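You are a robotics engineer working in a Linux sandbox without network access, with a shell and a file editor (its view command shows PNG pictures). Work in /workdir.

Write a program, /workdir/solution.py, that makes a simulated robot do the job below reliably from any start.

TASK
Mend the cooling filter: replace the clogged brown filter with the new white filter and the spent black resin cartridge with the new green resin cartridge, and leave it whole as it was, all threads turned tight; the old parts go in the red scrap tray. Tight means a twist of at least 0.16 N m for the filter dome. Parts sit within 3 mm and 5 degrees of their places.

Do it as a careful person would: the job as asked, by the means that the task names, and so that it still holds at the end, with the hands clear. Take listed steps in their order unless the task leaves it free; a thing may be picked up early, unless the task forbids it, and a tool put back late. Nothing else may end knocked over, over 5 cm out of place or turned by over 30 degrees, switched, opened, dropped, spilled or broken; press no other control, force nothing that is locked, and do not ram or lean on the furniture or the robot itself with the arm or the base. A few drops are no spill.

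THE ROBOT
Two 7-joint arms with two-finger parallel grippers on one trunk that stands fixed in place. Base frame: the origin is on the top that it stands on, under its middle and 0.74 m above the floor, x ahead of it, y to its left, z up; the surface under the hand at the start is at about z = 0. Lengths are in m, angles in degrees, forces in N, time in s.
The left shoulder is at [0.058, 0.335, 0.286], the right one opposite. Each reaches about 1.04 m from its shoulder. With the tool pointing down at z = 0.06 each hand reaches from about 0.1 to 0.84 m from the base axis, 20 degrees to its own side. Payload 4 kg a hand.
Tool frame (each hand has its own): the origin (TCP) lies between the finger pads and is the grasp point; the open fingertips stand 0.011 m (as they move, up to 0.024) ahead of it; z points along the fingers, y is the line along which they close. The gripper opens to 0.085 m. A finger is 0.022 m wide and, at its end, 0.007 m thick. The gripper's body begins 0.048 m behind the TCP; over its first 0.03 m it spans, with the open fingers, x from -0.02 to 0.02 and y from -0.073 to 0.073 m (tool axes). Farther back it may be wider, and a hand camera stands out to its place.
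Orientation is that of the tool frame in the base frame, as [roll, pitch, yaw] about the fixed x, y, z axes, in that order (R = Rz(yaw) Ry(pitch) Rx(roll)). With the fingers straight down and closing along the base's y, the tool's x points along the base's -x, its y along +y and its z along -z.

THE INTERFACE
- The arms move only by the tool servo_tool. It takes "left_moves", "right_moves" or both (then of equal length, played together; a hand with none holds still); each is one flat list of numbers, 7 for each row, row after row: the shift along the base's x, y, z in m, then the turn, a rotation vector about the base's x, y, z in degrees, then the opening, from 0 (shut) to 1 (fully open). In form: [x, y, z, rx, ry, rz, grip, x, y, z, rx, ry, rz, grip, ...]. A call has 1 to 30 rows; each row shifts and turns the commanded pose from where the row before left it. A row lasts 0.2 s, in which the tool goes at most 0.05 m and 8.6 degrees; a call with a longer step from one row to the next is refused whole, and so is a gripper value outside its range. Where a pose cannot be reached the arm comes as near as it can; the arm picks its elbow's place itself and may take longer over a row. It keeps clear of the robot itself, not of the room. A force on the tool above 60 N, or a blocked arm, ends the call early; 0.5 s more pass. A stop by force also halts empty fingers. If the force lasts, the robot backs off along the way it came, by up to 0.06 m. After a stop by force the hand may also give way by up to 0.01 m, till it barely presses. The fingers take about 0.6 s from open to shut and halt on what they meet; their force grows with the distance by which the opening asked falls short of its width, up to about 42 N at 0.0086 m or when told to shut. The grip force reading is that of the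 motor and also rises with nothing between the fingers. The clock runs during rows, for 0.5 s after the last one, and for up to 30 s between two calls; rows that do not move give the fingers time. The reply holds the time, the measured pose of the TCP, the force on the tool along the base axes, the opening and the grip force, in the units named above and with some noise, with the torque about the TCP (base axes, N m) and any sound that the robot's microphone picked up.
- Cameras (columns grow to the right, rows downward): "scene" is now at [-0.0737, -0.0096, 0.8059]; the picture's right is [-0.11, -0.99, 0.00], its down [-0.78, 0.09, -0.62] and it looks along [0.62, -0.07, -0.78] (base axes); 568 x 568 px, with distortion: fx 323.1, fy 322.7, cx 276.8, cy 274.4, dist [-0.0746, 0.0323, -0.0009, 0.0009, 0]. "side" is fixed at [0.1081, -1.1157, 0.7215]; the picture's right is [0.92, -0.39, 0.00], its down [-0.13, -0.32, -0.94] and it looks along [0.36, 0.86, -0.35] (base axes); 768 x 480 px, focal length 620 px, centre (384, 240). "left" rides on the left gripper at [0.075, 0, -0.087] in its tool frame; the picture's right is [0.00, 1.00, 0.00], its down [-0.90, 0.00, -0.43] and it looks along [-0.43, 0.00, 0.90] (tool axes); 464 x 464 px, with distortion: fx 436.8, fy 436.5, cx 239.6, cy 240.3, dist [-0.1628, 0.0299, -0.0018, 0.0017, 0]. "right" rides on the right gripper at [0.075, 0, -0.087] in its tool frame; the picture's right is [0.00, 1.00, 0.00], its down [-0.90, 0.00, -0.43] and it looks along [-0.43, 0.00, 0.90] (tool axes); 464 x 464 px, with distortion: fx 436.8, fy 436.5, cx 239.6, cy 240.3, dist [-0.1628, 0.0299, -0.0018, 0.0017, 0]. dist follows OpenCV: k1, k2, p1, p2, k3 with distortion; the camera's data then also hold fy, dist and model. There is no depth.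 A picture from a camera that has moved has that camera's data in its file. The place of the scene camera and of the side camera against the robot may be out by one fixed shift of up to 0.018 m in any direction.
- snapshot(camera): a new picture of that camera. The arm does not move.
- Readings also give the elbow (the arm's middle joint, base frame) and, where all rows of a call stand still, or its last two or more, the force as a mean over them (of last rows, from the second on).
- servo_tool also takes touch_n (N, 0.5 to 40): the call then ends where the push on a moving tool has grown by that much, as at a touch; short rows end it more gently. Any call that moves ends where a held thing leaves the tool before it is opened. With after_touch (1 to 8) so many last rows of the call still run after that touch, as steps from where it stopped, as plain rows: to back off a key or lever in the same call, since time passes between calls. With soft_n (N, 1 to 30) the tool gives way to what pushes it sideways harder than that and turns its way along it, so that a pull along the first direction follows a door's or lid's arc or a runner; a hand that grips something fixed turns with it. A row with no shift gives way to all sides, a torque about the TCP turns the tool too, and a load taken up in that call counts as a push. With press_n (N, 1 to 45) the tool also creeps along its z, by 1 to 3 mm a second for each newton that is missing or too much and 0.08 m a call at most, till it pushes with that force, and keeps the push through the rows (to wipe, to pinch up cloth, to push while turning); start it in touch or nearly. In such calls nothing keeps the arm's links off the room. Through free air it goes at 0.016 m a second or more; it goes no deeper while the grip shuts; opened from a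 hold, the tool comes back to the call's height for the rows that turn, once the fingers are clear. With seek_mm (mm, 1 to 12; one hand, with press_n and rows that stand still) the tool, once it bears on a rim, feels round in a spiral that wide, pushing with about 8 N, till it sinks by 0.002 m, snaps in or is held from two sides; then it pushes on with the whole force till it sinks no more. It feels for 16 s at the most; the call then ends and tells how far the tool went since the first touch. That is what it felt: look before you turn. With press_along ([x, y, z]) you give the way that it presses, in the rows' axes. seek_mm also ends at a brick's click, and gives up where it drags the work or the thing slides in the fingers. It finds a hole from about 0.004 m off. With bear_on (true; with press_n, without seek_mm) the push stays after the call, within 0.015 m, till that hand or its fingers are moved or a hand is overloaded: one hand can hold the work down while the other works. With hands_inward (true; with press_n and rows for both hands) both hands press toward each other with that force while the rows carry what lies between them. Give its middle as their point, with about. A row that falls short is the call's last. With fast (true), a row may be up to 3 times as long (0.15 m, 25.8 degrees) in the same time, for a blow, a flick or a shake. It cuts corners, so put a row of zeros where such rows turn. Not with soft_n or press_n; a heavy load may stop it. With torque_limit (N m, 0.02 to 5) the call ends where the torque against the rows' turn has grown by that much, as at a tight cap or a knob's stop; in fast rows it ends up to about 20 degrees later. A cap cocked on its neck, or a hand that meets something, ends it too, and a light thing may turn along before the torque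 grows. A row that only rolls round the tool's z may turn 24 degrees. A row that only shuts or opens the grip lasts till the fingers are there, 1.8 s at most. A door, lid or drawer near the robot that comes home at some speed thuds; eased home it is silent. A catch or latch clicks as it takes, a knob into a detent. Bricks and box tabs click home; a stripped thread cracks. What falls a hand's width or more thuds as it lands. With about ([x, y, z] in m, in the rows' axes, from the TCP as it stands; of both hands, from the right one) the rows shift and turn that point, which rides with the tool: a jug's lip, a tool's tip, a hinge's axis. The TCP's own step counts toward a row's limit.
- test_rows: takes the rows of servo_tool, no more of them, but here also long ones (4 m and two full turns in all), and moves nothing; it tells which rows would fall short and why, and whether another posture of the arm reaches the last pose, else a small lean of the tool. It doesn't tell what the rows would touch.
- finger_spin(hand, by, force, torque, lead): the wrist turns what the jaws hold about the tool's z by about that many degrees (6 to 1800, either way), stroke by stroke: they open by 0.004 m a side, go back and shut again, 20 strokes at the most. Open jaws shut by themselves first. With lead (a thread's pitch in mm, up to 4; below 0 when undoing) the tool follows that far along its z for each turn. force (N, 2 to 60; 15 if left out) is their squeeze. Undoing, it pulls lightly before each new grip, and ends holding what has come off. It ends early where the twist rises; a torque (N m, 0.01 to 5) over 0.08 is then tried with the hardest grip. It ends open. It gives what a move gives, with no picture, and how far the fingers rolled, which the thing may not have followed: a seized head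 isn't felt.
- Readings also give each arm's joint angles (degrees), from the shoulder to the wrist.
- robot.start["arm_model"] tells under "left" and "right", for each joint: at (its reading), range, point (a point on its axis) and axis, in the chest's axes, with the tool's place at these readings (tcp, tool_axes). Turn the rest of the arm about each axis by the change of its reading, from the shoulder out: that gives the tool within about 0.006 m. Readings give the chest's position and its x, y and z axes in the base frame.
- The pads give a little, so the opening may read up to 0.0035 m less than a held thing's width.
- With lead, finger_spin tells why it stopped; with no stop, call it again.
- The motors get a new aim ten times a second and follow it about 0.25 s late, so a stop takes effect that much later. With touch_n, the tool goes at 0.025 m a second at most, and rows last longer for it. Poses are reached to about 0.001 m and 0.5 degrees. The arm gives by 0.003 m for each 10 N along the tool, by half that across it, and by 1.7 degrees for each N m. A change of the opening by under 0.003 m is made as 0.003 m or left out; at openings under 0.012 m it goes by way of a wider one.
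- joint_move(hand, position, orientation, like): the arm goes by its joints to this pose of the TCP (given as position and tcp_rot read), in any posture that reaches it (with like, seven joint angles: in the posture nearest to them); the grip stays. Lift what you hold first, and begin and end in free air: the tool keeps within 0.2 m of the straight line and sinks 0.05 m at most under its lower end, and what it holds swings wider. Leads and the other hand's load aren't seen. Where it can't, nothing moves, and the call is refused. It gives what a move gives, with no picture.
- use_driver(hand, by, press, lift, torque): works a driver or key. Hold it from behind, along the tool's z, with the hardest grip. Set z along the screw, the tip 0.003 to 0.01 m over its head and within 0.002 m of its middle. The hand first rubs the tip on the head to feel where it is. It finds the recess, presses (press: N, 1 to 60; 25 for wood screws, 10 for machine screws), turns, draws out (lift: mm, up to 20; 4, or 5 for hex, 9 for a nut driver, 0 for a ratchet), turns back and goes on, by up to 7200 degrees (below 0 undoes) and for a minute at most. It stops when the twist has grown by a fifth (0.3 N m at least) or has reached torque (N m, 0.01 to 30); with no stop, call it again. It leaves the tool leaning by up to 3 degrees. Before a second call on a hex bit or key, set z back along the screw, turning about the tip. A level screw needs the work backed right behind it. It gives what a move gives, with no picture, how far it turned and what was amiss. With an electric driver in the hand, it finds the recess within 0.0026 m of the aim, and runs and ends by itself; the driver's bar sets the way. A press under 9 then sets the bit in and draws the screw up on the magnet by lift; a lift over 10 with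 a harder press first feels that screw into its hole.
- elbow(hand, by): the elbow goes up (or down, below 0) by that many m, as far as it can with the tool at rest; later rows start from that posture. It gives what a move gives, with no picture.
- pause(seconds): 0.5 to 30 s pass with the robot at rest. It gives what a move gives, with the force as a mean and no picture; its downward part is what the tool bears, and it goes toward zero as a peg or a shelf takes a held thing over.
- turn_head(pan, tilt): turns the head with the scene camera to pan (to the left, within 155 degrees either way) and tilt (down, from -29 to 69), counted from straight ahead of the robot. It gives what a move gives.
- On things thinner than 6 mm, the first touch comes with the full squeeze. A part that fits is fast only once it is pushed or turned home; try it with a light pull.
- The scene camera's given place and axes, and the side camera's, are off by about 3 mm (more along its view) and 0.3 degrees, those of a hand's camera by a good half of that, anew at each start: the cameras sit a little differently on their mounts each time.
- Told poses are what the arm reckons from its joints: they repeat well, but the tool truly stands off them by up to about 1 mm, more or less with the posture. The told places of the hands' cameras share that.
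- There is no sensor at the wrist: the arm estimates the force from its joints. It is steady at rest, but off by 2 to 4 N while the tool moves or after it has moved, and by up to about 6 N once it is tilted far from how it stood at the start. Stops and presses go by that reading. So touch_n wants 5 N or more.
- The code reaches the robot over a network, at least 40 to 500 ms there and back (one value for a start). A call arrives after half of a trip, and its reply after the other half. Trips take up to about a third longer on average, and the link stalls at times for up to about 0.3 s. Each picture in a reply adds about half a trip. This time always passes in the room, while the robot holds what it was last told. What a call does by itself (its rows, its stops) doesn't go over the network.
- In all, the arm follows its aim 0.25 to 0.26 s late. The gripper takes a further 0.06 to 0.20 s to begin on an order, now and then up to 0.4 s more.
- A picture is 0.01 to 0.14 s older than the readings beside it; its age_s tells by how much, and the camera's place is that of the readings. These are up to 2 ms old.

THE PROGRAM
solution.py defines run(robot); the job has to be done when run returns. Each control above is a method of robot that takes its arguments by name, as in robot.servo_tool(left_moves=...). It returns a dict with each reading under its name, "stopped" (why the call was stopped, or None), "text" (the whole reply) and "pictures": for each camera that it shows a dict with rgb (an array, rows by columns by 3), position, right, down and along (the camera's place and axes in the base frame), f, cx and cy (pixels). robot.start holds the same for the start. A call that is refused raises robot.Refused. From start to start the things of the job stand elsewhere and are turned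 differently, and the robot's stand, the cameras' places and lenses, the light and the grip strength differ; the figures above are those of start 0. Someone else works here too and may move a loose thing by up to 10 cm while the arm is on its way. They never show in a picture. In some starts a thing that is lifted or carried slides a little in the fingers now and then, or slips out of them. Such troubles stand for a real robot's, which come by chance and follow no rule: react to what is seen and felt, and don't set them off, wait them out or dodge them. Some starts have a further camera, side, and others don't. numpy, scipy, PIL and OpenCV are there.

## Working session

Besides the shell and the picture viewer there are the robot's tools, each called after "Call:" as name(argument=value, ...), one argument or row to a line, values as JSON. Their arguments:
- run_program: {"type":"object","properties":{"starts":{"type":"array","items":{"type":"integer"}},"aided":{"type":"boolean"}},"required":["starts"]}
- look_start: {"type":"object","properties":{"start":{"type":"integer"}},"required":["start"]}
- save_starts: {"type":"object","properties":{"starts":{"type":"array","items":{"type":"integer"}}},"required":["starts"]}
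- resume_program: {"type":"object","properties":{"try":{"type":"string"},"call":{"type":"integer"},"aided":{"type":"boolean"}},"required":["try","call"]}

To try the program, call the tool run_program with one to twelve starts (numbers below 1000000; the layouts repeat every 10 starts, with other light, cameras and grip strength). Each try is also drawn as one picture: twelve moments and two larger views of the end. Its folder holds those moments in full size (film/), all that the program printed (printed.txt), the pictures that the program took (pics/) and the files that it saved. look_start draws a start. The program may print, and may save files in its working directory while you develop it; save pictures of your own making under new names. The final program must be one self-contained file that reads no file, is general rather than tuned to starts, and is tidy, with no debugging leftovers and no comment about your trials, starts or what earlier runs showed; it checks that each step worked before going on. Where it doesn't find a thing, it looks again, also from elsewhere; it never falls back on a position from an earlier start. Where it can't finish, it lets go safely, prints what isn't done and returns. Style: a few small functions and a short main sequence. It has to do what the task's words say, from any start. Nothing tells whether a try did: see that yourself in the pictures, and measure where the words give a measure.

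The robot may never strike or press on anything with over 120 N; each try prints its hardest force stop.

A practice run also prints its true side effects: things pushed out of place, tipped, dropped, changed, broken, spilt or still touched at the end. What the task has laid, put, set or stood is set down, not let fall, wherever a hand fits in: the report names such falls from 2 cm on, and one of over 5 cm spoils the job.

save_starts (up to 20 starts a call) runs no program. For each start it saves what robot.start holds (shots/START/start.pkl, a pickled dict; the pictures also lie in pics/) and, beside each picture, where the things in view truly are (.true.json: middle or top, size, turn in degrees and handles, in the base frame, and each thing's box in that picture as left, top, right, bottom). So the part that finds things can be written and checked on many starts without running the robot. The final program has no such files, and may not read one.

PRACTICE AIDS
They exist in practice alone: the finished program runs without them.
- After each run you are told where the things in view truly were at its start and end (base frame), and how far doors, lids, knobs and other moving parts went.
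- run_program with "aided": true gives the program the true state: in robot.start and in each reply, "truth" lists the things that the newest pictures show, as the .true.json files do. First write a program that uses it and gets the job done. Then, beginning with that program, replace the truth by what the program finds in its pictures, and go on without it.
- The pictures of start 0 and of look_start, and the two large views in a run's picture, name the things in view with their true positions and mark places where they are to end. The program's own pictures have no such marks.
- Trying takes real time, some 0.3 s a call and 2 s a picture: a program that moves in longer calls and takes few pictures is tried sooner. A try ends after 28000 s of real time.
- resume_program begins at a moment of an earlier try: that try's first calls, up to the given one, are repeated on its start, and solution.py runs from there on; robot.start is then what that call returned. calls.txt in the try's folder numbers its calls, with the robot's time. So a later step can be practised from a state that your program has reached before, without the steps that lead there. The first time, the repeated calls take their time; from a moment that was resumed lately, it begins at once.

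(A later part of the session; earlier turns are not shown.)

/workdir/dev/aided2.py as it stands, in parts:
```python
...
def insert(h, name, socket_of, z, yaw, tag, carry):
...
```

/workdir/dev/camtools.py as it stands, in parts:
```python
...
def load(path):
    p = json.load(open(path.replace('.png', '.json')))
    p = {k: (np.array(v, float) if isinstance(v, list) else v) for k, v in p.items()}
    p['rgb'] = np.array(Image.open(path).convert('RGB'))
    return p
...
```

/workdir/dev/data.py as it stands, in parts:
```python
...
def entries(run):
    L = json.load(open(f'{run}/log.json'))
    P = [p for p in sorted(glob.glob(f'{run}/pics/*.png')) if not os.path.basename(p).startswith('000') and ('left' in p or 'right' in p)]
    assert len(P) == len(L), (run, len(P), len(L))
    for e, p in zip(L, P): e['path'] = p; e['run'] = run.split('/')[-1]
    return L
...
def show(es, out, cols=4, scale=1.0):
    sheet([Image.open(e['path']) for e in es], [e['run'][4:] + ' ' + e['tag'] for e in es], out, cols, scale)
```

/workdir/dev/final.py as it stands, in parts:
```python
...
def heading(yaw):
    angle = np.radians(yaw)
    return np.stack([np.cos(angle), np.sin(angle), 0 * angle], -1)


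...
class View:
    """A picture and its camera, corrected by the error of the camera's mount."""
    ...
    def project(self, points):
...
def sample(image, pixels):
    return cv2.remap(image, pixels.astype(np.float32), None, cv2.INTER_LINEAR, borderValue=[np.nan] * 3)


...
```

Call:
run_program(
  starts=[0,1,2,3,4,5,6,7,8,9],
  aided=true,
)

```text
start 0: the program ran to its end; ended at 411 s after 262 calls; force stops 0; side effects: cf pleat old was dropped, not set down; cf resin old was dropped, not set down; cf dome0 was dropped, not set down; cf guard was dropped, not set down; cf dome1 was dropped, not set down; picture: runs/021_start0/film.png
truly, at the start (base frame, m): cooling filter block middle [0.486, -0.047, 0.074], turned 112.0 degrees; new white filter middle [0.466, -0.336, 0.047], turned 68.0 degrees; new green resin cartridge middle [0.493, -0.269, 0.047], turned 68.0 degrees; filter dome middle [0.501, -0.105, 0.095], turned 112.0 degrees; filter dome middle [0.455, 0.006, 0.095], turned 112.0 degrees; yellow locking bar middle [0.478, -0.05, 0.148], turned 112.0 degrees; clogged brown filter middle [0.501, -0.105, 0.081], turned 112.0 degrees; spent black resin cartridge middle [0.455, 0.006, 0.081], turned 112.0 degrees; red scrap tray top [0.516, 0.221, 0.004], turned 91.0 degrees; red scrap tray middle [0.516, 0.221, 0.018], turned 91.0 degrees; spares tray middle [0.48, -0.302, 0.007], turned 68.0 degrees; cooling filter leaflet middle [0.17, -0.056, 0.133], turned 87.0 degrees
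truly, at the end (base frame, m): cooling filter block middle [0.485, -0.047, 0.074], turned 112.0 degrees; new white filter middle [0.302, -0.24, 0.019], turned -160.0 degrees; new green resin cartridge middle [0.467, -0.341, 0.023], turned -144.0 degrees; filter dome middle [0.32, -0.01, 0.027], turned 118.0 degrees; filter dome middle [0.383, 0.093, 0.027], turned -3.0 degrees; yellow locking bar middle [0.427, -0.183, 0.026], turned 94.0 degrees; clogged brown filter middle [0.457, 0.086, 0.018], turned 102.0 degrees; spent black resin cartridge middle [0.573, 0.181, 0.023], turned -169.0 degrees; red scrap tray top [0.515, 0.217, 0.004], turned 91.0 degrees; spares tray middle [0.48, -0.303, 0.007], turned 68.0 degrees; red scrap tray middle [0.515, 0.217, 0.018], turned 91.0 degrees
bar from [0.45, -0.15, 0.27] -> [0.43, -0.187, 0.027] 9 97.0
dome from [0.48, -0.12, 0.28] -> [0.321, -0.011, 0.027] 93 117.0
dome from [0.45, 0.01, 0.28] -> [0.378, 0.092, 0.027] 93 5.0
brown from [0.5, 0.03, 0.28] -> [0.456, 0.087, 0.018] 90 109.0
black from [0.48, 0.22, 0.32] -> [0.573, 0.181, 0.023] 90 -169.0
white from [0.46, -0.33, 0.25] -> [0.302, -0.24, 0.019] 90 -160.0
skipped Stuck('the green is not to be seen')

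start 1: the program ran to its end; ended at 314 s after 194 calls; force stops 0; side effects: none; picture: runs/021_start1/film.png
truly, at the start (base frame, m): cooling filter block middle [0.508, 0.051, 0.074], turned 65.0 degrees; new white filter middle [0.491, -0.268, 0.047], turned 110.0 degrees; new green resin cartridge middle [0.467, -0.2, 0.047], turned 110.0 degrees; filter dome middle [0.475, 0.0, 0.095], turned 65.0 degrees; filter dome middle [0.527, 0.108, 0.095], turned 65.0 degrees; yellow locking bar middle [0.501, 0.054, 0.148], turned 65.0 degrees; clogged brown filter middle [0.475, 0.0, 0.081], turned 65.0 degrees; spent black resin cartridge middle [0.527, 0.108, 0.081], turned 65.0 degrees; red scrap tray top [0.488, 0.308, 0.004], turned 80.0 degrees; red scrap tray middle [0.488, 0.308, 0.018], turned 80.0 degrees; spares tray middle [0.479, -0.234, 0.007], turned 110.0 degrees; cooling filter leaflet middle [0.178, -0.02, 0.133], turned 90.0 degrees
truly, at the end (base frame, m): cooling filter block middle [0.508, 0.05, 0.074], turned 65.0 degrees; new white filter middle [0.502, -0.203, 0.023], turned -169.0 degrees; new green resin cartridge middle [0.563, -0.115, 0.018], turned 96.0 degrees; filter dome middle [0.475, 0.0, 0.095], turned 65.0 degrees; filter dome middle [0.527, 0.108, 0.095], turned 65.0 degrees; yellow locking bar middle [0.561, -0.07, 0.019], turned 59.0 degrees; clogged brown filter middle [0.475, 0.0, 0.081], turned 65.0 degrees; spent black resin cartridge middle [0.527, 0.108, 0.081], turned 65.0 degrees; red scrap tray top [0.488, 0.308, 0.004], turned 80.0 degrees; red scrap tray middle [0.488, 0.308, 0.018], turned 80.0 degrees; spares tray middle [0.48, -0.234, 0.007], turned 109.0 degrees
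bar from [0.5, 0.04, 0.24] -> [0.49, 0.02, 0.168] 0 66.0
skipped Stuck('the dome is not to be seen')
skipped Stuck('the dome is not to be seen')
skipped Stuck('the brown is not to be seen')
skipped Stuck('the black is not to be seen')
white from [0.49, -0.17, 0.25] -> [0.502, -0.203, 0.023] 90 -169.0
green from [0.49, -0.09, 0.25] -> [0.563, -0.115, 0.018] 90 96.0

start 2: the program ran to its end; ended at 520 s after 285 calls; force stops 0; side effects: cf resin on the floor; cf resin old on the floor; cf resin old was dropped, not set down; cf pleat old was dropped, not set down; cf guard was dropped, not set down; cf resin was dropped, not set down; picture: runs/021_start2/film.png
truly, at the start (base frame, m): cooling filter block middle [0.481, -0.067, 0.074], turned 56.0 degrees; new white filter middle [0.438, -0.368, 0.047], turned 96.0 degrees; new green resin cartridge middle [0.43, -0.296, 0.047], turned 96.0 degrees; filter dome middle [0.441, -0.112, 0.095], turned 56.0 degrees; filter dome middle [0.507, -0.012, 0.095], turned 56.0 degrees; yellow locking bar middle [0.474, -0.062, 0.148], turned 56.0 degrees; clogged brown filter middle [0.441, -0.112, 0.081], turned 56.0 degrees; spent black resin cartridge middle [0.507, -0.012, 0.081], turned 56.0 degrees; red scrap tray top [0.503, 0.22, 0.004], turned 112.0 degrees; spares tray middle [0.434, -0.332, 0.007], turned 96.0 degrees; red scrap tray middle [0.503, 0.22, 0.018], turned 112.0 degrees; cooling filter leaflet middle [0.176, -0.028, 0.133], turned 93.0 degrees
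truly, at the end (base frame, m): cooling filter block middle [0.48, -0.067, 0.074], turned 56.0 degrees; new white filter middle [0.48, -0.095, 0.064], turned 66.0 degrees; new green resin cartridge middle [1.309, 1.011, -0.722], turned -89.0 degrees; filter dome middle [0.383, -0.221, 0.027], turned 133.0 degrees; filter dome middle [0.329, 0.026, 0.027], turned -85.0 degrees; yellow locking bar middle [0.356, -0.385, 0.026], turned 89.0 degrees; clogged brown filter middle [0.417, 0.023, 0.019], turned 133.0 degrees; spent black resin cartridge middle [0.661, -0.427, -0.721], turned 171.0 degrees; red scrap tray top [0.504, 0.22, 0.004], turned 113.0 degrees; spares tray middle [0.434, -0.332, 0.007], turned 96.0 degrees; red scrap tray middle [0.504, 0.22, 0.018], turned 113.0 degrees
bar from [0.38, -0.38, 0.33] -> [0.356, -0.385, 0.026] 14 89.0
dome from [0.42, -0.13, 0.29] -> [0.383, -0.221, 0.027] 93 133.0
dome from [0.44, 0.07, 0.29] -> [0.333, 0.019, 0.027] 93 -68.0
brown from [0.46, 0.08, 0.29] -> [0.417, 0.023, 0.019] 90 133.0
black from [0.5, 0.1, 0.28] -> [0.711, -0.037, -0.721] 90 -72.0
white from [0.44, -0.14, 0.25] -> [0.486, -0.095, 0.064] 101 69.0
green from [0.48, -0.12, 0.25] -> [1.309, 1.011, -0.722] 90 -89.0

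start 3: the program ran to its end; ended at 460 s after 278 calls; force stops 0; side effects: cf resin old was dropped, not set down; cf pleat old was dropped, not set down; cf dome1 was dropped, not set down; cf guard was dropped, not set down; cf dome0 was dropped, not set down; cf resin was dropped, not set down; picture: runs/021_start3/film.png
truly, at the start (base frame, m): cooling filter block middle [0.472, 0.068, 0.074], turned 97.0 degrees; new white filter middle [0.527, -0.225, 0.047], turned 103.0 degrees; new green resin cartridge middle [0.511, -0.155, 0.047], turned 103.0 degrees; filter dome middle [0.472, 0.007, 0.095], turned 97.0 degrees; filter dome middle [0.457, 0.126, 0.095], turned 97.0 degrees; yellow locking bar middle [0.465, 0.067, 0.148], turned 97.0 degrees; clogged brown filter middle [0.472, 0.007, 0.081], turned 97.0 degrees; spent black resin cartridge middle [0.457, 0.126, 0.081], turned 97.0 degrees; red scrap tray top [0.446, 0.311, 0.004], turned 87.0 degrees; red scrap tray middle [0.446, 0.311, 0.018], turned 87.0 degrees; spares tray middle [0.519, -0.19, 0.007], turned 103.0 degrees; cooling filter leaflet middle [0.171, 0.054, 0.133], turned 89.0 degrees
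truly, at the end (base frame, m): cooling filter block middle [0.473, 0.068, 0.074], turned 97.0 degrees; new white filter middle [0.56, -0.339, 0.019], turned -156.0 degrees; new green resin cartridge middle [0.668, 0.192, 0.018], turned -122.0 degrees; filter dome middle [0.497, -0.073, 0.027], turned -68.0 degrees; filter dome middle [0.288, 0.102, 0.027], turned -179.0 degrees; yellow locking bar middle [0.341, -0.059, 0.018], turned 108.0 degrees; clogged brown filter middle [0.497, 0.324, 0.023], turned -7.0 degrees; spent black resin cartridge middle [0.394, 0.313, 0.022], turned -20.0 degrees; red scrap tray top [0.447, 0.312, 0.004], turned 87.0 degrees; red scrap tray middle [0.447, 0.312, 0.018], turned 87.0 degrees; spares tray middle [0.519, -0.191, 0.007], turned 103.0 degrees
bar from [0.45, -0.02, 0.26] -> [0.361, -0.051, 0.018] 124 116.0
dome from [0.42, -0.08, 0.29] -> [0.497, -0.073, 0.027] 93 -68.0
dome from [0.43, 0.15, 0.29] -> [0.288, 0.102, 0.027] 93 -179.0
brown from [0.49, 0.22, 0.32] -> [0.492, 0.303, 0.023] 90 -4.0
black from [0.48, 0.21, 0.3] -> [0.394, 0.313, 0.022] 90 -20.0
white from [0.52, -0.18, 0.25] -> [0.56, -0.339, 0.019] 90 -156.0
green from [0.47, 0.04, 0.25] -> [0.668, 0.192, 0.018] 91 -122.0

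start 4: the program ran to its end; ended at 436 s after 271 calls; force stops 0; side effects: cf pleat old on the floor; cf pleat old was dropped, not set down; cf dome0 was dropped, not set down; cf resin was dropped, not set down; cf guard was dropped, not set down; picture: runs/021_start4/film.png
truly, at the start (base frame, m): cooling filter block middle [0.455, 0.029, 0.074], turned 92.0 degrees; new white filter middle [0.502, -0.248, 0.047], turned 85.0 degrees; new green resin cartridge middle [0.508, -0.176, 0.047], turned 85.0 degrees; filter dome middle [0.45, -0.031, 0.095], turned 92.0 degrees; filter dome middle [0.445, 0.089, 0.095], turned 92.0 degrees; yellow locking bar middle [0.447, 0.029, 0.148], turned 92.0 degrees; clogged brown filter middle [0.45, -0.031, 0.081], turned 92.0 degrees; spent black resin cartridge middle [0.445, 0.089, 0.081], turned 92.0 degrees; red scrap tray top [0.436, 0.318, 0.004], turned 98.0 degrees; red scrap tray middle [0.436, 0.318, 0.018], turned 98.0 degrees; cooling filter leaflet middle [0.176, -0.043, 0.133], turned 91.0 degrees; spares tray middle [0.505, -0.212, 0.007], turned 85.0 degrees
truly, at the end (base frame, m): cooling filter block middle [0.455, 0.029, 0.074], turned 93.0 degrees; new white filter middle [0.318, 0.002, 0.019], turned -88.0 degrees; new green resin cartridge middle [0.616, 0.208, 0.019], turned -71.0 degrees; filter dome middle [0.47, -0.111, 0.032], turned 94.0 degrees; filter dome middle [0.287, 0.174, 0.027], turned 37.0 degrees; yellow locking bar middle [0.354, -0.28, 0.018], turned 79.0 degrees; spent black resin cartridge middle [0.36, 0.153, 0.019], turned -143.0 degrees; red scrap tray top [0.436, 0.32, 0.004], turned 97.0 degrees; red scrap tray middle [0.436, 0.32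, 0.018], turned 97.0 degrees; spares tray middle [0.505, -0.212, 0.007], turned 86.0 degrees
bar from [0.39, -0.27, 0.31] -> [0.354, -0.28, 0.018] 124 79.0
dome from [0.39, -0.13, 0.29] -> [0.47, -0.111, 0.032] 103 95.0
dome from [0.44, 0.09, 0.28] -> [0.47, -0.111, 0.032] 102 94.0
brown from [0.47, 0.12, 0.3] -> [0.49, 0.049, -0.721] 90 -63.0
skipped Stuck('the black is not to be seen')
white from [0.46, -0.05, 0.25] -> [0.318, 0.002, 0.019] 90 -88.0
green from [0.45, 0.06, 0.25] -> [0.616, 0.208, 0.019] 90 -71.0

start 5: the program ran to its end; ended at 432 s after 271 calls; force stops 0; side effects: cf pleat old was dropped, not set down; cf resin old was dropped, not set down; cf dome0 was dropped, not set down; cf guard was dropped, not set down; cf dome1 was dropped, not set down; cf resin was dropped, not set down; picture: runs/021_start5/film.png
truly, at the start (base frame, m): cooling filter block middle [0.485, 0.007, 0.074], turned 71.0 degrees; new white filter middle [0.481, -0.279, 0.047], turned 78.0 degrees; new green resin cartridge middle [0.496, -0.209, 0.047], turned 78.0 degrees; filter dome middle [0.458, -0.047, 0.095], turned 71.0 degrees; filter dome middle [0.497, 0.067, 0.095], turned 71.0 degrees; yellow locking bar middle [0.478, 0.01, 0.148], turned 71.0 degrees; clogged brown filter middle [0.458, -0.047, 0.081], turned 71.0 degrees; spent black resin cartridge middle [0.497, 0.067, 0.081], turned 71.0 degrees; red scrap tray top [0.503, 0.33, 0.004], turned 63.0 degrees; spares tray middle [0.488, -0.244, 0.007], turned 78.0 degrees; cooling filter leaflet middle [0.171, 0.017, 0.133], turned 86.0 degrees; red scrap tray middle [0.503, 0.33, 0.018], turned 63.0 degrees
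truly, at the end (base frame, m): cooling filter block middle [0.486, 0.007, 0.074], turned 72.0 degrees; new white filter middle [0.481, -0.298, 0.023], turned 85.0 degrees; new green resin cartridge middle [0.499, -0.075, 0.056], turned 160.0 degrees; filter dome middle [0.453, -0.132, 0.027], turned 66.0 degrees; filter dome middle [0.32, 0.05, 0.027], turned -126.0 degrees; yellow locking bar middle [0.38, -0.349, 0.017], turned 91.0 degrees; clogged brown filter middle [0.349, 0.102, 0.019], turned 27.0 degrees; spent black resin cartridge middle [0.46, 0.143, 0.019], turned 151.0 degrees; red scrap tray top [0.503, 0.33, 0.004], turned 63.0 degrees; red scrap tray middle [0.503, 0.33, 0.018], turned 63.0 degrees; spares tray middle [0.489, -0.244, 0.007], turned 78.0 degrees
bar from [0.39, -0.31, 0.32] -> [0.38, -0.349, 0.017] 0 91.0
dome from [0.39, -0.14, 0.29] -> [0.452, -0.132, 0.027] 93 76.0
dome from [0.45, 0.1, 0.29] -> [0.384, 0.142, 0.027] 93 67.0
brown from [0.48, 0.14, 0.3] -> [0.454, 0.132, 0.019] 90 161.0
black from [0.49, 0.17, 0.29] -> [0.46, 0.143, 0.019] 90 151.0
white from [0.46, -0.1, 0.25] -> [0.491, -0.183, 0.023] 90 -102.0
green from [0.5, -0.03, 0.25] -> [0.499, -0.075, 0.056] 90 160.0

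start 6: the program ran to its end; ended at 482 s after 274 calls; force stops 0; side effects: cf pleat old on the floor; cf resin old was dropped, not set down; cf pleat old was dropped, not set down; cf guard was dropped, not set down; cf dome0 was dropped, not set down; cf resin was dropped, not set down; picture: runs/021_start6/film.png
truly, at the start (base frame, m): cooling filter block middle [0.491, -0.026, 0.074], turned 96.0 degrees; new white filter middle [0.53, -0.328, 0.047], turned 109.0 degrees; new green resin cartridge middle [0.507, -0.26, 0.047], turned 109.0 degrees; filter dome middle [0.49, -0.087, 0.095], turned 96.0 degrees; filter dome middle [0.477, 0.033, 0.095], turned 96.0 degrees; yellow locking bar middle [0.484, -0.027, 0.148], turned 96.0 degrees; clogged brown filter middle [0.49, -0.087, 0.081], turned 96.0 degrees; spent black resin cartridge middle [0.477, 0.033, 0.081], turned 96.0 degrees; red scrap tray top [0.542, 0.227, 0.004], turned 102.0 degrees; spares tray middle [0.518, -0.294, 0.007], turned 109.0 degrees; red scrap tray middle [0.542, 0.227, 0.018], turned 102.0 degrees; cooling filter leaflet middle [0.177, -0.003, 0.133], turned 88.0 degrees
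truly, at the end (base frame, m): cooling filter block middle [0.492, -0.026, 0.074], turned 95.0 degrees; new white filter middle [0.538, -0.324, 0.023], turned -123.0 degrees; new green resin cartridge middle [0.489, -0.243, 0.029], turned -119.0 degrees; filter dome middle [0.364, -0.096, 0.027], turned -165.0 degrees; filter dome middle [0.44, 0.115, 0.039], turned -98.0 degrees; yellow locking bar middle [0.368, -0.263, 0.017], turned 72.0 degrees; clogged brown filter middle [0.649, 0.216, -0.721], turned 101.0 degrees; spent black resin cartridge middle [0.294, 0.214, 0.019], turned -151.0 degrees; red scrap tray top [0.544, 0.229, 0.004], turned 103.0 degrees; spares tray middle [0.519, -0.295, 0.007], turned 109.0 degrees; red scrap tray middle [0.544, 0.229, 0.018], turned 103.0 degrees
bar from [0.42, -0.23, 0.29] -> [0.368, -0.263, 0.017] 0 72.0
dome from [0.41, -0.15, 0.29] -> [0.364, -0.096, 0.027] 93 -165.0
dome from [0.46, 0.06, 0.28] -> [0.447, 0.115, 0.041] 116 -93.0
brown from [0.49, 0.04, 0.28] -> [0.649, 0.216, -0.721] 90 101.0
black from [0.48, 0.07, 0.26] -> [0.294, 0.214, 0.019] 90 -151.0
white from [0.52, -0.27, 0.25] -> [0.538, -0.324, 0.022] 90 -123.0
green from [0.49, -0.12, 0.25] -> [0.489, -0.243, 0.029] 100 -119.0

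start 7: the program ran to its end; ended at 474 s after 263 calls; force stops 0; side effects: cf resin old was dropped, not set down; cf pleat old was dropped, not set down; cf dome1 was dropped, not set down; cf dome0 was dropped, not set down; cf guard was dropped, not set down; picture: runs/021_start7/film.png
truly, at the start (base frame, m): cooling filter block middle [0.474, 0.065, 0.074], turned 108.0 degrees; new white filter middle [0.496, -0.241, 0.047], turned 102.0 degrees; new green resin cartridge middle [0.481, -0.171, 0.047], turned 102.0 degrees; filter dome middle [0.485, 0.006, 0.095], turned 108.0 degrees; filter dome middle [0.448, 0.12, 0.095], turned 108.0 degrees; yellow locking bar middle [0.466, 0.063, 0.148], turned 108.0 degrees; clogged brown filter middle [0.485, 0.006, 0.081], turned 108.0 degrees; spent black resin cartridge middle [0.448, 0.12, 0.081], turned 108.0 degrees; red scrap tray top [0.498, 0.327, 0.004], turned 104.0 degrees; red scrap tray middle [0.498, 0.327, 0.018], turned 104.0 degrees; cooling filter leaflet middle [0.176, 0.022, 0.133], turned 95.0 degrees; spares tray middle [0.488, -0.206, 0.007], turned 102.0 degrees
truly, at the end (base frame, m): cooling filter block middle [0.473, 0.066, 0.074], turned 108.0 degrees; new white filter middle [0.477, -0.101, 0.027], turned 13.0 degrees; new green resin cartridge middle [0.524, -0.207, 0.022], turned 18.0 degrees; filter dome middle [0.444, -0.171, 0.034], turned -161.0 degrees; filter dome middle [0.301, 0.139, 0.027], turned -145.0 degrees; yellow locking bar middle [0.384, -0.391, 0.017], turned 82.0 degrees; clogged brown filter middle [0.488, 0.277, 0.047], turned 45.0 degrees; spent black resin cartridge middle [0.331, 0.207, 0.019], turned -164.0 degrees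; red scrap tray top [0.498, 0.327, 0.004], turned 104.0 degrees; red scrap tray middle [0.498, 0.327, 0.018], turned 104.0 degrees; spares tray middle [0.488, -0.206, 0.007], turned 102.0 degrees
bar from [0.37, -0.38, 0.33] -> [0.384, -0.391, 0.017] 0 82.0
dome from [0.46, -0.04, 0.28] -> [0.451, -0.163, 0.035] 100 -172.0
dome from [0.4, 0.15, 0.29] -> [0.451, -0.163, 0.035] 100 -172.0
brown from [0.49, 0.28, 0.34] -> [0.488, 0.277, 0.047] 0 45.0
black from [0.46, 0.16, 0.27] -> [0.331, 0.207, 0.019] 90 -164.0
white from [0.49, -0.1, 0.25] -> [0.477, -0.101, 0.027] 77 13.0
skipped Stuck('the green is not to be seen')

start 8: the program ran to its end; ended at 454 s after 266 calls; force stops 0; side effects: cf resin old was dropped, not set down; cf pleat old was dropped, not set down; cf guard was dropped, not set down; cf dome0 was dropped, not set down; cf resin was dropped, not set down; cf dome1 was dropped, not set down; picture: runs/021_start8/film.png
truly, at the start (base frame, m): cooling filter block middle [0.453, -0.095, 0.074], turned 99.0 degrees; new white filter middle [0.539, -0.374, 0.047], turned 95.0 degrees; new green resin cartridge middle [0.532, -0.303, 0.047], turned 95.0 degrees; filter dome middle [0.455, -0.155, 0.095], turned 99.0 degrees; filter dome middle [0.436, -0.037, 0.095], turned 99.0 degrees; yellow locking bar middle [0.445, -0.096, 0.148], turned 99.0 degrees; clogged brown filter middle [0.455, -0.155, 0.081], turned 99.0 degrees; spent black resin cartridge middle [0.436, -0.037, 0.081], turned 99.0 degrees; red scrap tray top [0.536, 0.214, 0.004], turned 91.0 degrees; spares tray middle [0.536, -0.338, 0.007], turned 95.0 degrees; red scrap tray middle [0.536, 0.214, 0.018], turned 91.0 degrees; cooling filter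 leaflet middle [0.174, -0.021, 0.133], turned 92.0 degrees
truly, at the end (base frame, m): cooling filter block middle [0.454, -0.096, 0.074], turned 100.0 degrees; new white filter middle [0.535, -0.202, 0.018], turned 100.0 degrees; new green resin cartridge middle [0.534, -0.241, 0.019], turned -81.0 degrees; filter dome middle [0.087, -0.495, 0.027], turned -126.0 degrees; filter dome middle [0.288, 0.032, 0.027], turned 172.0 degrees; yellow locking bar middle [0.416, -0.366, 0.017], turned 106.0 degrees; clogged brown filter middle [0.555, 0.056, 0.019], turned 76.0 degrees; spent black resin cartridge middle [0.403, 0.058, 0.019], turned 135.0 degrees; red scrap tray top [0.536, 0.214, 0.004], turned 91.0 degrees; spares tray middle [0.536, -0.342, 0.007], turned 94.0 degrees; red scrap tray middle [0.536, 0.214, 0.018], turned 91.0 degrees
bar from [0.38, -0.36, 0.33] -> [0.416, -0.366, 0.017] 0 106.0
dome from [0.36, -0.19, 0.3] -> [0.087, -0.495, 0.027] 93 -126.0
dome from [0.4, 0.05, 0.29] -> [0.368, 0.022, 0.027] 93 -24.0
brown from [0.48, 0.1, 0.3] -> [0.555, 0.056, 0.019] 90 76.0
black from [0.45, 0.04, 0.27] -> [0.403, 0.058, 0.019] 90 135.0
white from [0.48, -0.21, 0.25] -> [0.534, -0.206, 0.018] 90 96.0
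green from [0.5, -0.2, 0.25] -> [0.534, -0.241, 0.019] 90 -81.0

start 9: the program ran to its end; ended at 538 s after 277 calls; force stops 0; side effects: cf pleat on the floor; cf resin old was dropped, not set down; cf pleat old was dropped, not set down; cf dome1 was dropped, not set down; cf dome0 was dropped, not set down; cf guard was dropped, not set down; picture: runs/021_start9/film.png
truly, at the start (base frame, m): cooling filter block middle [0.493, -0.09, 0.074], turned 56.0 degrees; new white filter middle [0.488, -0.365, 0.047], turned 80.0 degrees; new green resin cartridge middle [0.501, -0.294, 0.047], turned 80.0 degrees; filter dome middle [0.453, -0.135, 0.095], turned 56.0 degrees; filter dome middle [0.519, -0.035, 0.095], turned 56.0 degrees; yellow locking bar middle [0.486, -0.085, 0.148], turned 56.0 degrees; clogged brown filter middle [0.453, -0.135, 0.081], turned 56.0 degrees; spent black resin cartridge middle [0.519, -0.035, 0.081], turned 56.0 degrees; red scrap tray top [0.441, 0.199, 0.004], turned 64.0 degrees; red scrap tray middle [0.441, 0.199, 0.018], turned 64.0 degrees; spares tray middle [0.494, -0.329, 0.007], turned 80.0 degrees; cooling filter leaflet middle [0.178, -0.043, 0.133], turned 94.0 degrees
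truly, at the end (base frame, m): cooling filter block middle [0.492, -0.091, 0.074], turned 57.0 degrees; new green resin cartridge middle [0.389, 0.042, 0.019], turned -144.0 degrees; filter dome middle [0.328, -0.156, 0.027], turned -34.0 degrees; filter dome middle [0.294, 0.014, 0.027], turned 179.0 degrees; yellow locking bar middle [0.396, -0.306, 0.017], turned 82.0 degrees; clogged brown filter middle [0.396, 0.135, 0.023], turned 66.0 degrees; spent black resin cartridge middle [0.416, 0.24, 0.022], turned -69.0 degrees; red scrap tray top [0.44, 0.199, 0.004], turned 64.0 degrees; spares tray middle [0.494, -0.329, 0.007], turned 80.0 degrees; red scrap tray middle [0.44, 0.199, 0.018], turned 64.0 degrees
bar from [0.42, -0.27, 0.3] -> [0.397, -0.306, 0.017] 0 83.0
dome from [0.42, -0.15, 0.29] -> [0.328, -0.156, 0.027] 93 -34.0
dome from [0.45, 0.05, 0.29] -> [0.375, 0.008, 0.027] 93 -44.0
brown from [0.47, 0.08, 0.3] -> [0.403, 0.142, 0.023] 90 64.0
black from [0.5, 0.18, 0.31] -> [0.416, 0.24, 0.022] 90 -69.0
white from [0.48, -0.34, 0.25] -> [0.521, -0.899, -0.721] 90 173.0
green from [0.52, -0.04, 0.25] -> [0.389, 0.042, 0.019] 90 -144.0
```

```bash
cd /workdir/dev && cat > ly.py <<'E'
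import json,glob,os,numpy as np,sys
sys.path.insert(0,'/workdir/dev')
import data, camtools as C
def all_entries(pat='021'):
    out=[]
    for r in sorted(glob.glob(f'/workdir/runs/{pat}_*')): out+=data.entries(r)
    return out
def drops(pat='021'):
    es=[e for e in all_entries(pat) if e['tag']!='work']
    return [es[i:i+4] for i in range(0,len(es),4)]
E
python3 - <<'E'
import ly,data
D=ly.drops(); print(len(D))
es=[d[3] for d in D if d[0]['tag'] in('white','brown','black','green')]
data.show(es[:20],'/tmp/v.png',5,0.62)
es=[d[3] for d in D if d[0]['tag'] in('bar','dome')]
data.show(es[:20],'/tmp/v2.png',5,0.62)
E
```

```text
63
```

View /tmp/v.png

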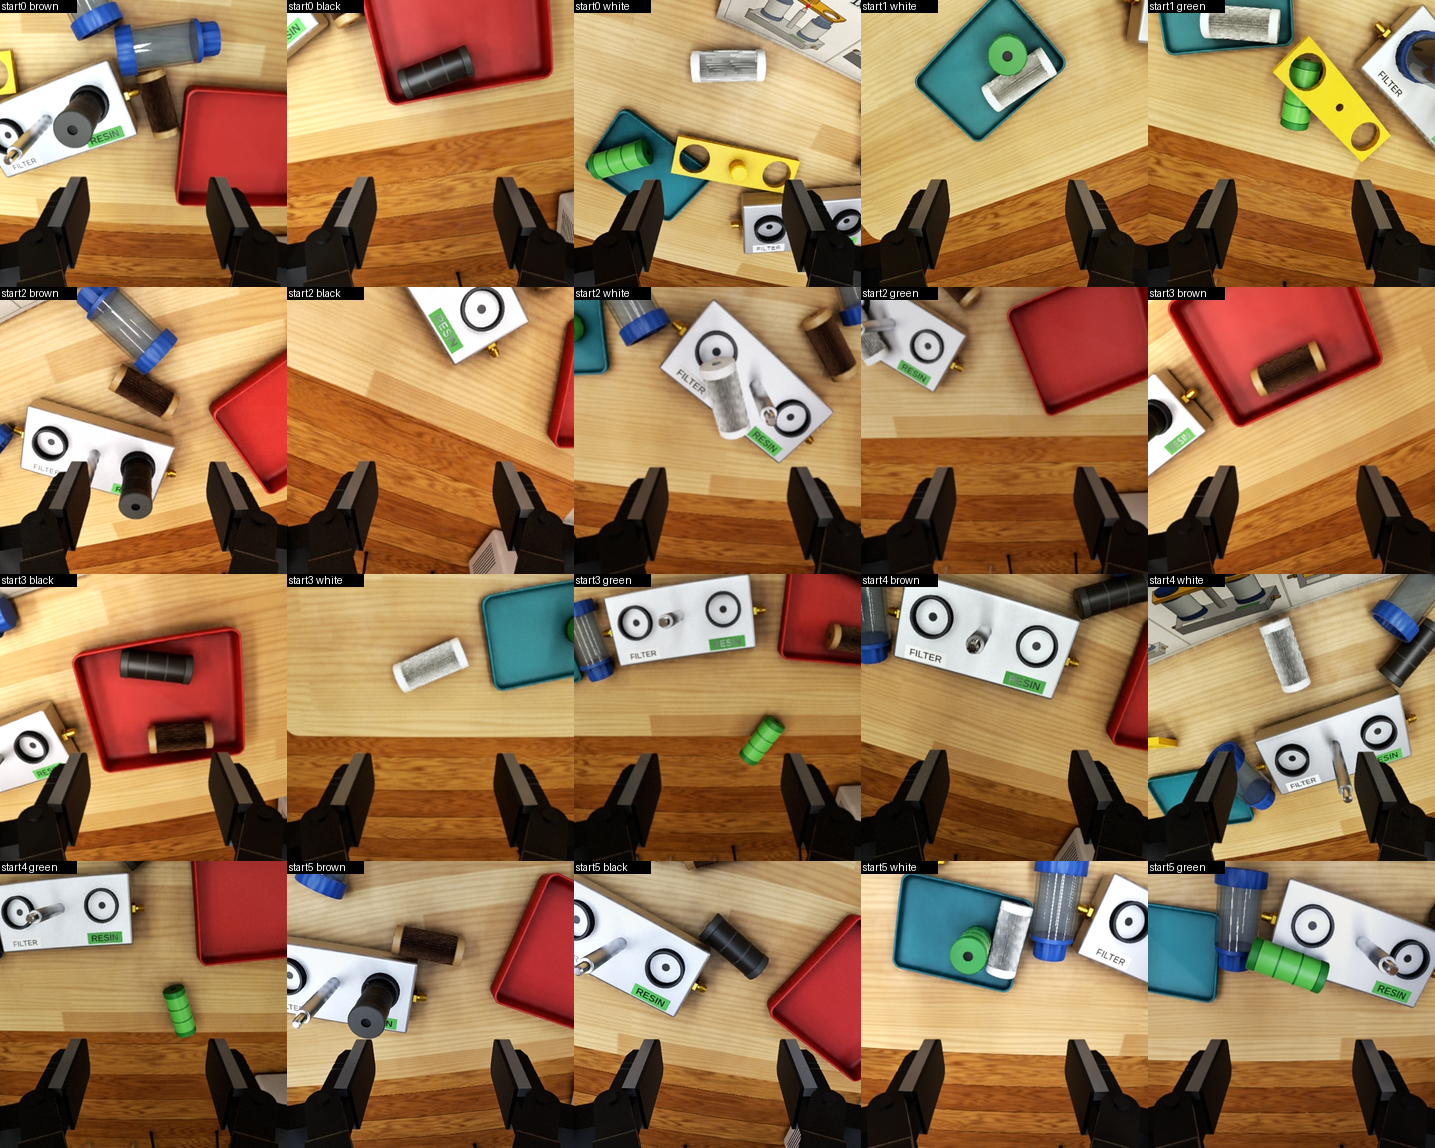

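View /tmp/v2.png

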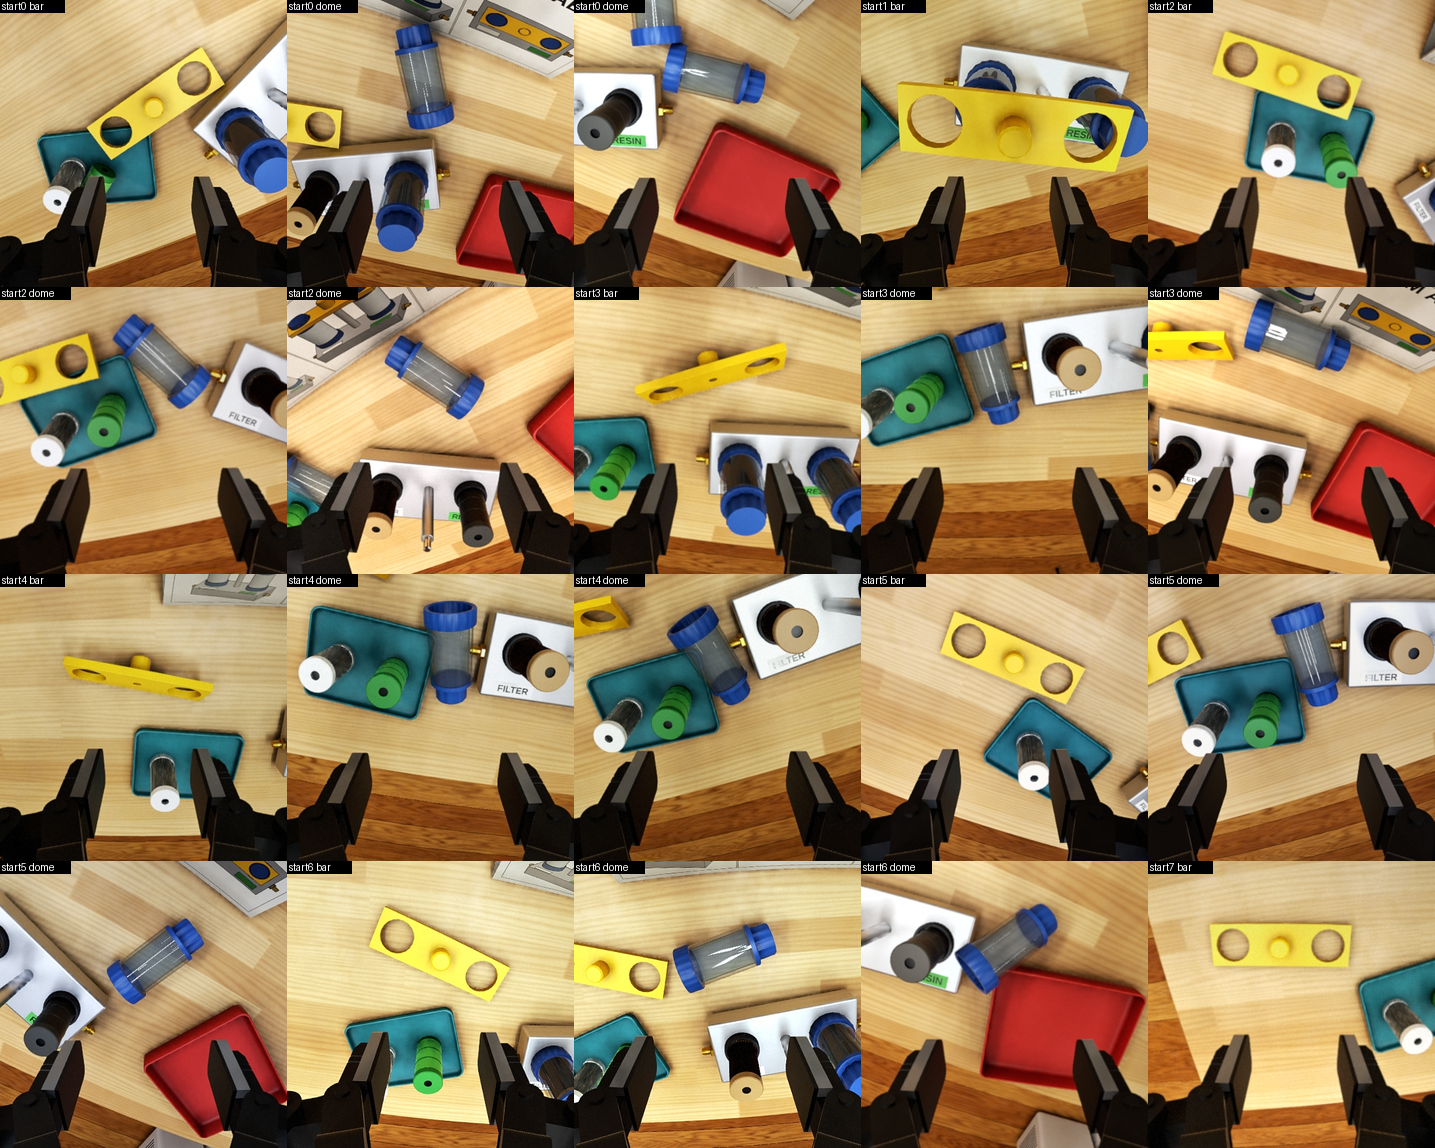

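```bash
cd /workdir/dev && cat >> ly.py <<'E'
import final as F
def view(e): return F.View(C.load(e['path']), np.array(e['err']))
NAMES={'white':'new white','green':'new green','brown':'clogged brown','black':'spent black','blue':'filter dome'}
def lying(e,tint):
    return [t for t in e['truth'] if NAMES[tint] in t['name'] and 'centre' in t and t['tilt']>60 and t['centre'][2]>0]
E
python3 - <<'E'
import ly,numpy as np,cv2
F=ly.F
D=ly.drops()
np.set_printoptions(precision=0,suppress=True,linewidth=200)
print(D[1][3]['truth'][0:8])
for tint in ('white','brown','black','green'):
    print(tint)
    for d in D:
        if d[0]['tag']!=tint: continue
        e=d[3]; v=ly.view(e)
        for t in ly.lying(e,tint):
            c=np.array(t['centre']); a=F.heading(t['yaw']); b=F.heading(t['yaw']+90)
            P=np.array([[c+a*s+b*w for s in np.linspace(-.03,.03,20)] for w in np.linspace(-.013,.013,9)])
            x=F.sample(cv2.GaussianBlur(v.rgb,None,1),v.project(P)).reshape(-1,3); x=x[np.isfinite(x[:,0])]
            if not len(x): continue
            o=x[np.argsort(x.sum(1))]; n=len(o)
            print('  ',e['run'][4:],o[n//10],o[n//2],o[n*9//10],'img median',np.median(v.rgb[:280].reshape(-1,3),0))
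E
```

```text
[{'name': 'cooling filter block', 'centre': [0.485, -0.047, 0.074], 'size': [0.236, 0.1, 0.147], 'yaw': 112.0, 'tilt': 0, 'foot_top_z': [0.0, 0.147]}, {'name': 'new white filter', 'centre': [0.464, -0.337, 0.047], 'size': [0.037, 0.037, 0.085], 'yaw': 67.0, 'tilt': 0, 'foot_top_z': [0.004, 0.089]}, {'name': 'new green resin cartridge', 'centre': [0.502, -0.326, 0.028], 'size': [0.037, 0.037, 0.085], 'yaw': -172.0, 'tilt': 82, 'foot_top_z': [-0.001, 0.056]}, {'name': 'filter dome', 'centre': [0.321, -0.011, 0.027], 'size': [0.058, 0.058, 0.113], 'yaw': 117.0, 'tilt': 93, 'foot_top_z': [-0.009, 0.063]}, {'name': 'filter dome', 'centre': [0.455, 0.005, 0.095], 'size': [0.058, 0.058, 0.113], 'yaw': 112.0, 'tilt': 0, 'foot_top_z': [0.038, 0.151]}, {'name': 'yellow locking bar', 'centre': [0.43, -0.186, 0.027], 'size': [0.176, 0.054, 0.034], 'yaw': 95.0, 'tilt': 9, 'foot_top_z': [0.0, 0.053]}, {'name': 'clogged brown filter', 'centre': [0.5, -0.106, 0.081], 'size': [0.037, 0.037, 0.085], 'yaw': 112.0, 'tilt': 0, 'foot_top_z': [0.038, 0.123]}, {'name': 'spent black resin cartridge', 'centre': [0.455, 0.005, 0.081], 'size': [0.037, 0.037, 0.085], 'yaw': 112.0, 'tilt': 0, 'foot_top_z': [0.038, 0.123]}]
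white
   start0 [113. 112. 107.] [196. 170. 126.] [207. 207. 203.] img median [214. 187. 131.]
   start1 [58. 59. 54.] [101. 188. 103.] [212. 214. 202.] img median [215. 188. 126.]
   start2 [119. 113. 108.] [169. 165. 161.] [232. 231. 236.] img median [188. 157. 109.]
   start3 [129. 126. 113.] [161. 158. 147.] [206. 207. 199.] img median [207. 174. 116.]
   start4 [110. 111. 104.] [143. 147. 139.] [192. 195. 189.] img median [186. 165. 118.]
   start5 [27. 36. 74.] [117. 164. 116.] [212. 215. 218.] img median [219. 188. 145.]
   start6 [ 62. 110. 118.] [158. 159. 150.] [223. 233. 229.] img median [225. 202. 142.]
   start7 [122.  94.  59.] [198. 174. 144.] [218. 217. 206.] img median [221. 195. 139.]
   start8 [148. 118.  79.] [176. 146. 104.] [200. 197. 187.] img median [195. 166. 116.]
brown
   start0 [31. 16.  8.] [61. 38. 23.] [107.  89.  70.] img median [195. 142. 108.]
   start2 [37. 19. 11.] [64. 35. 20.] [196. 154. 105.] img median [231. 182. 124.]
   start3 [41. 21. 10.] [78. 43. 23.] [194.  69.  63.] img median [208. 119.  78.]
   start5 [23. 11.  7.] [50. 30. 21.] [133. 102.  71.] img median [180. 144. 105.]
   start8 [42. 22. 11.] [79. 45. 26.] [217. 173. 113.] img median [228. 147.  89.]
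   start9 [35. 19. 10.] [74. 21. 21.] [169.  53.  50.] img median [208. 151. 106.]
black
   start0 [42.  3.  3.] [55. 48. 44.] [198.  76.  75.] img median [198. 118.  75.]
   start3 [39.  4.  3.] [99. 15. 13.] [212.  63.  56.] img median [210. 145.  85.]
   start5 [26. 20. 15.] [75. 58. 44.] [154. 124.  90.] img median [189. 157. 113.]
   start6 [40. 26. 14.] [114.  83.  55.] [209. 167. 110.] img median [216. 171. 105.]
   start7 [28. 22. 17.] [94. 89. 85.] [200. 152.  95.] img median [211. 167. 109.]
   start8 [31. 25. 19.] [117.  86.  51.] [192. 151. 104.] img median [211. 174. 113.]
   start9 [33. 21. 18.] [61. 57. 52.] [201.  75.  71.] img median [205. 140.  91.]
green
   start1 [101. 127.  46.] [197. 211.  53.] [246. 229.  46.] img median [208. 180. 109.]
   start3 [107.  66.  21.] [ 73. 156.  46.] [114. 193.  94.] img median [175. 137.  84.]
   start4 [ 82. 118.  44.] [ 75. 166.  63.] [ 95. 184.  81.] img median [171. 136.  84.]
   start5 [ 41. 131.  46.] [163. 133.  89.] [151. 161. 176.] img median [179. 155. 119.]
   start6 [30. 70. 76.] [107. 211.  87.] [150. 238. 131.] img median [212. 194. 135.]
   start8 [52. 61. 47.] [ 83. 173.  77.] [178. 179. 173.] img median [190. 160. 115.]
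   start9 [100. 104.  49.] [ 95. 193.  93.] [130. 221. 118.] img median [193. 160. 110.]
```

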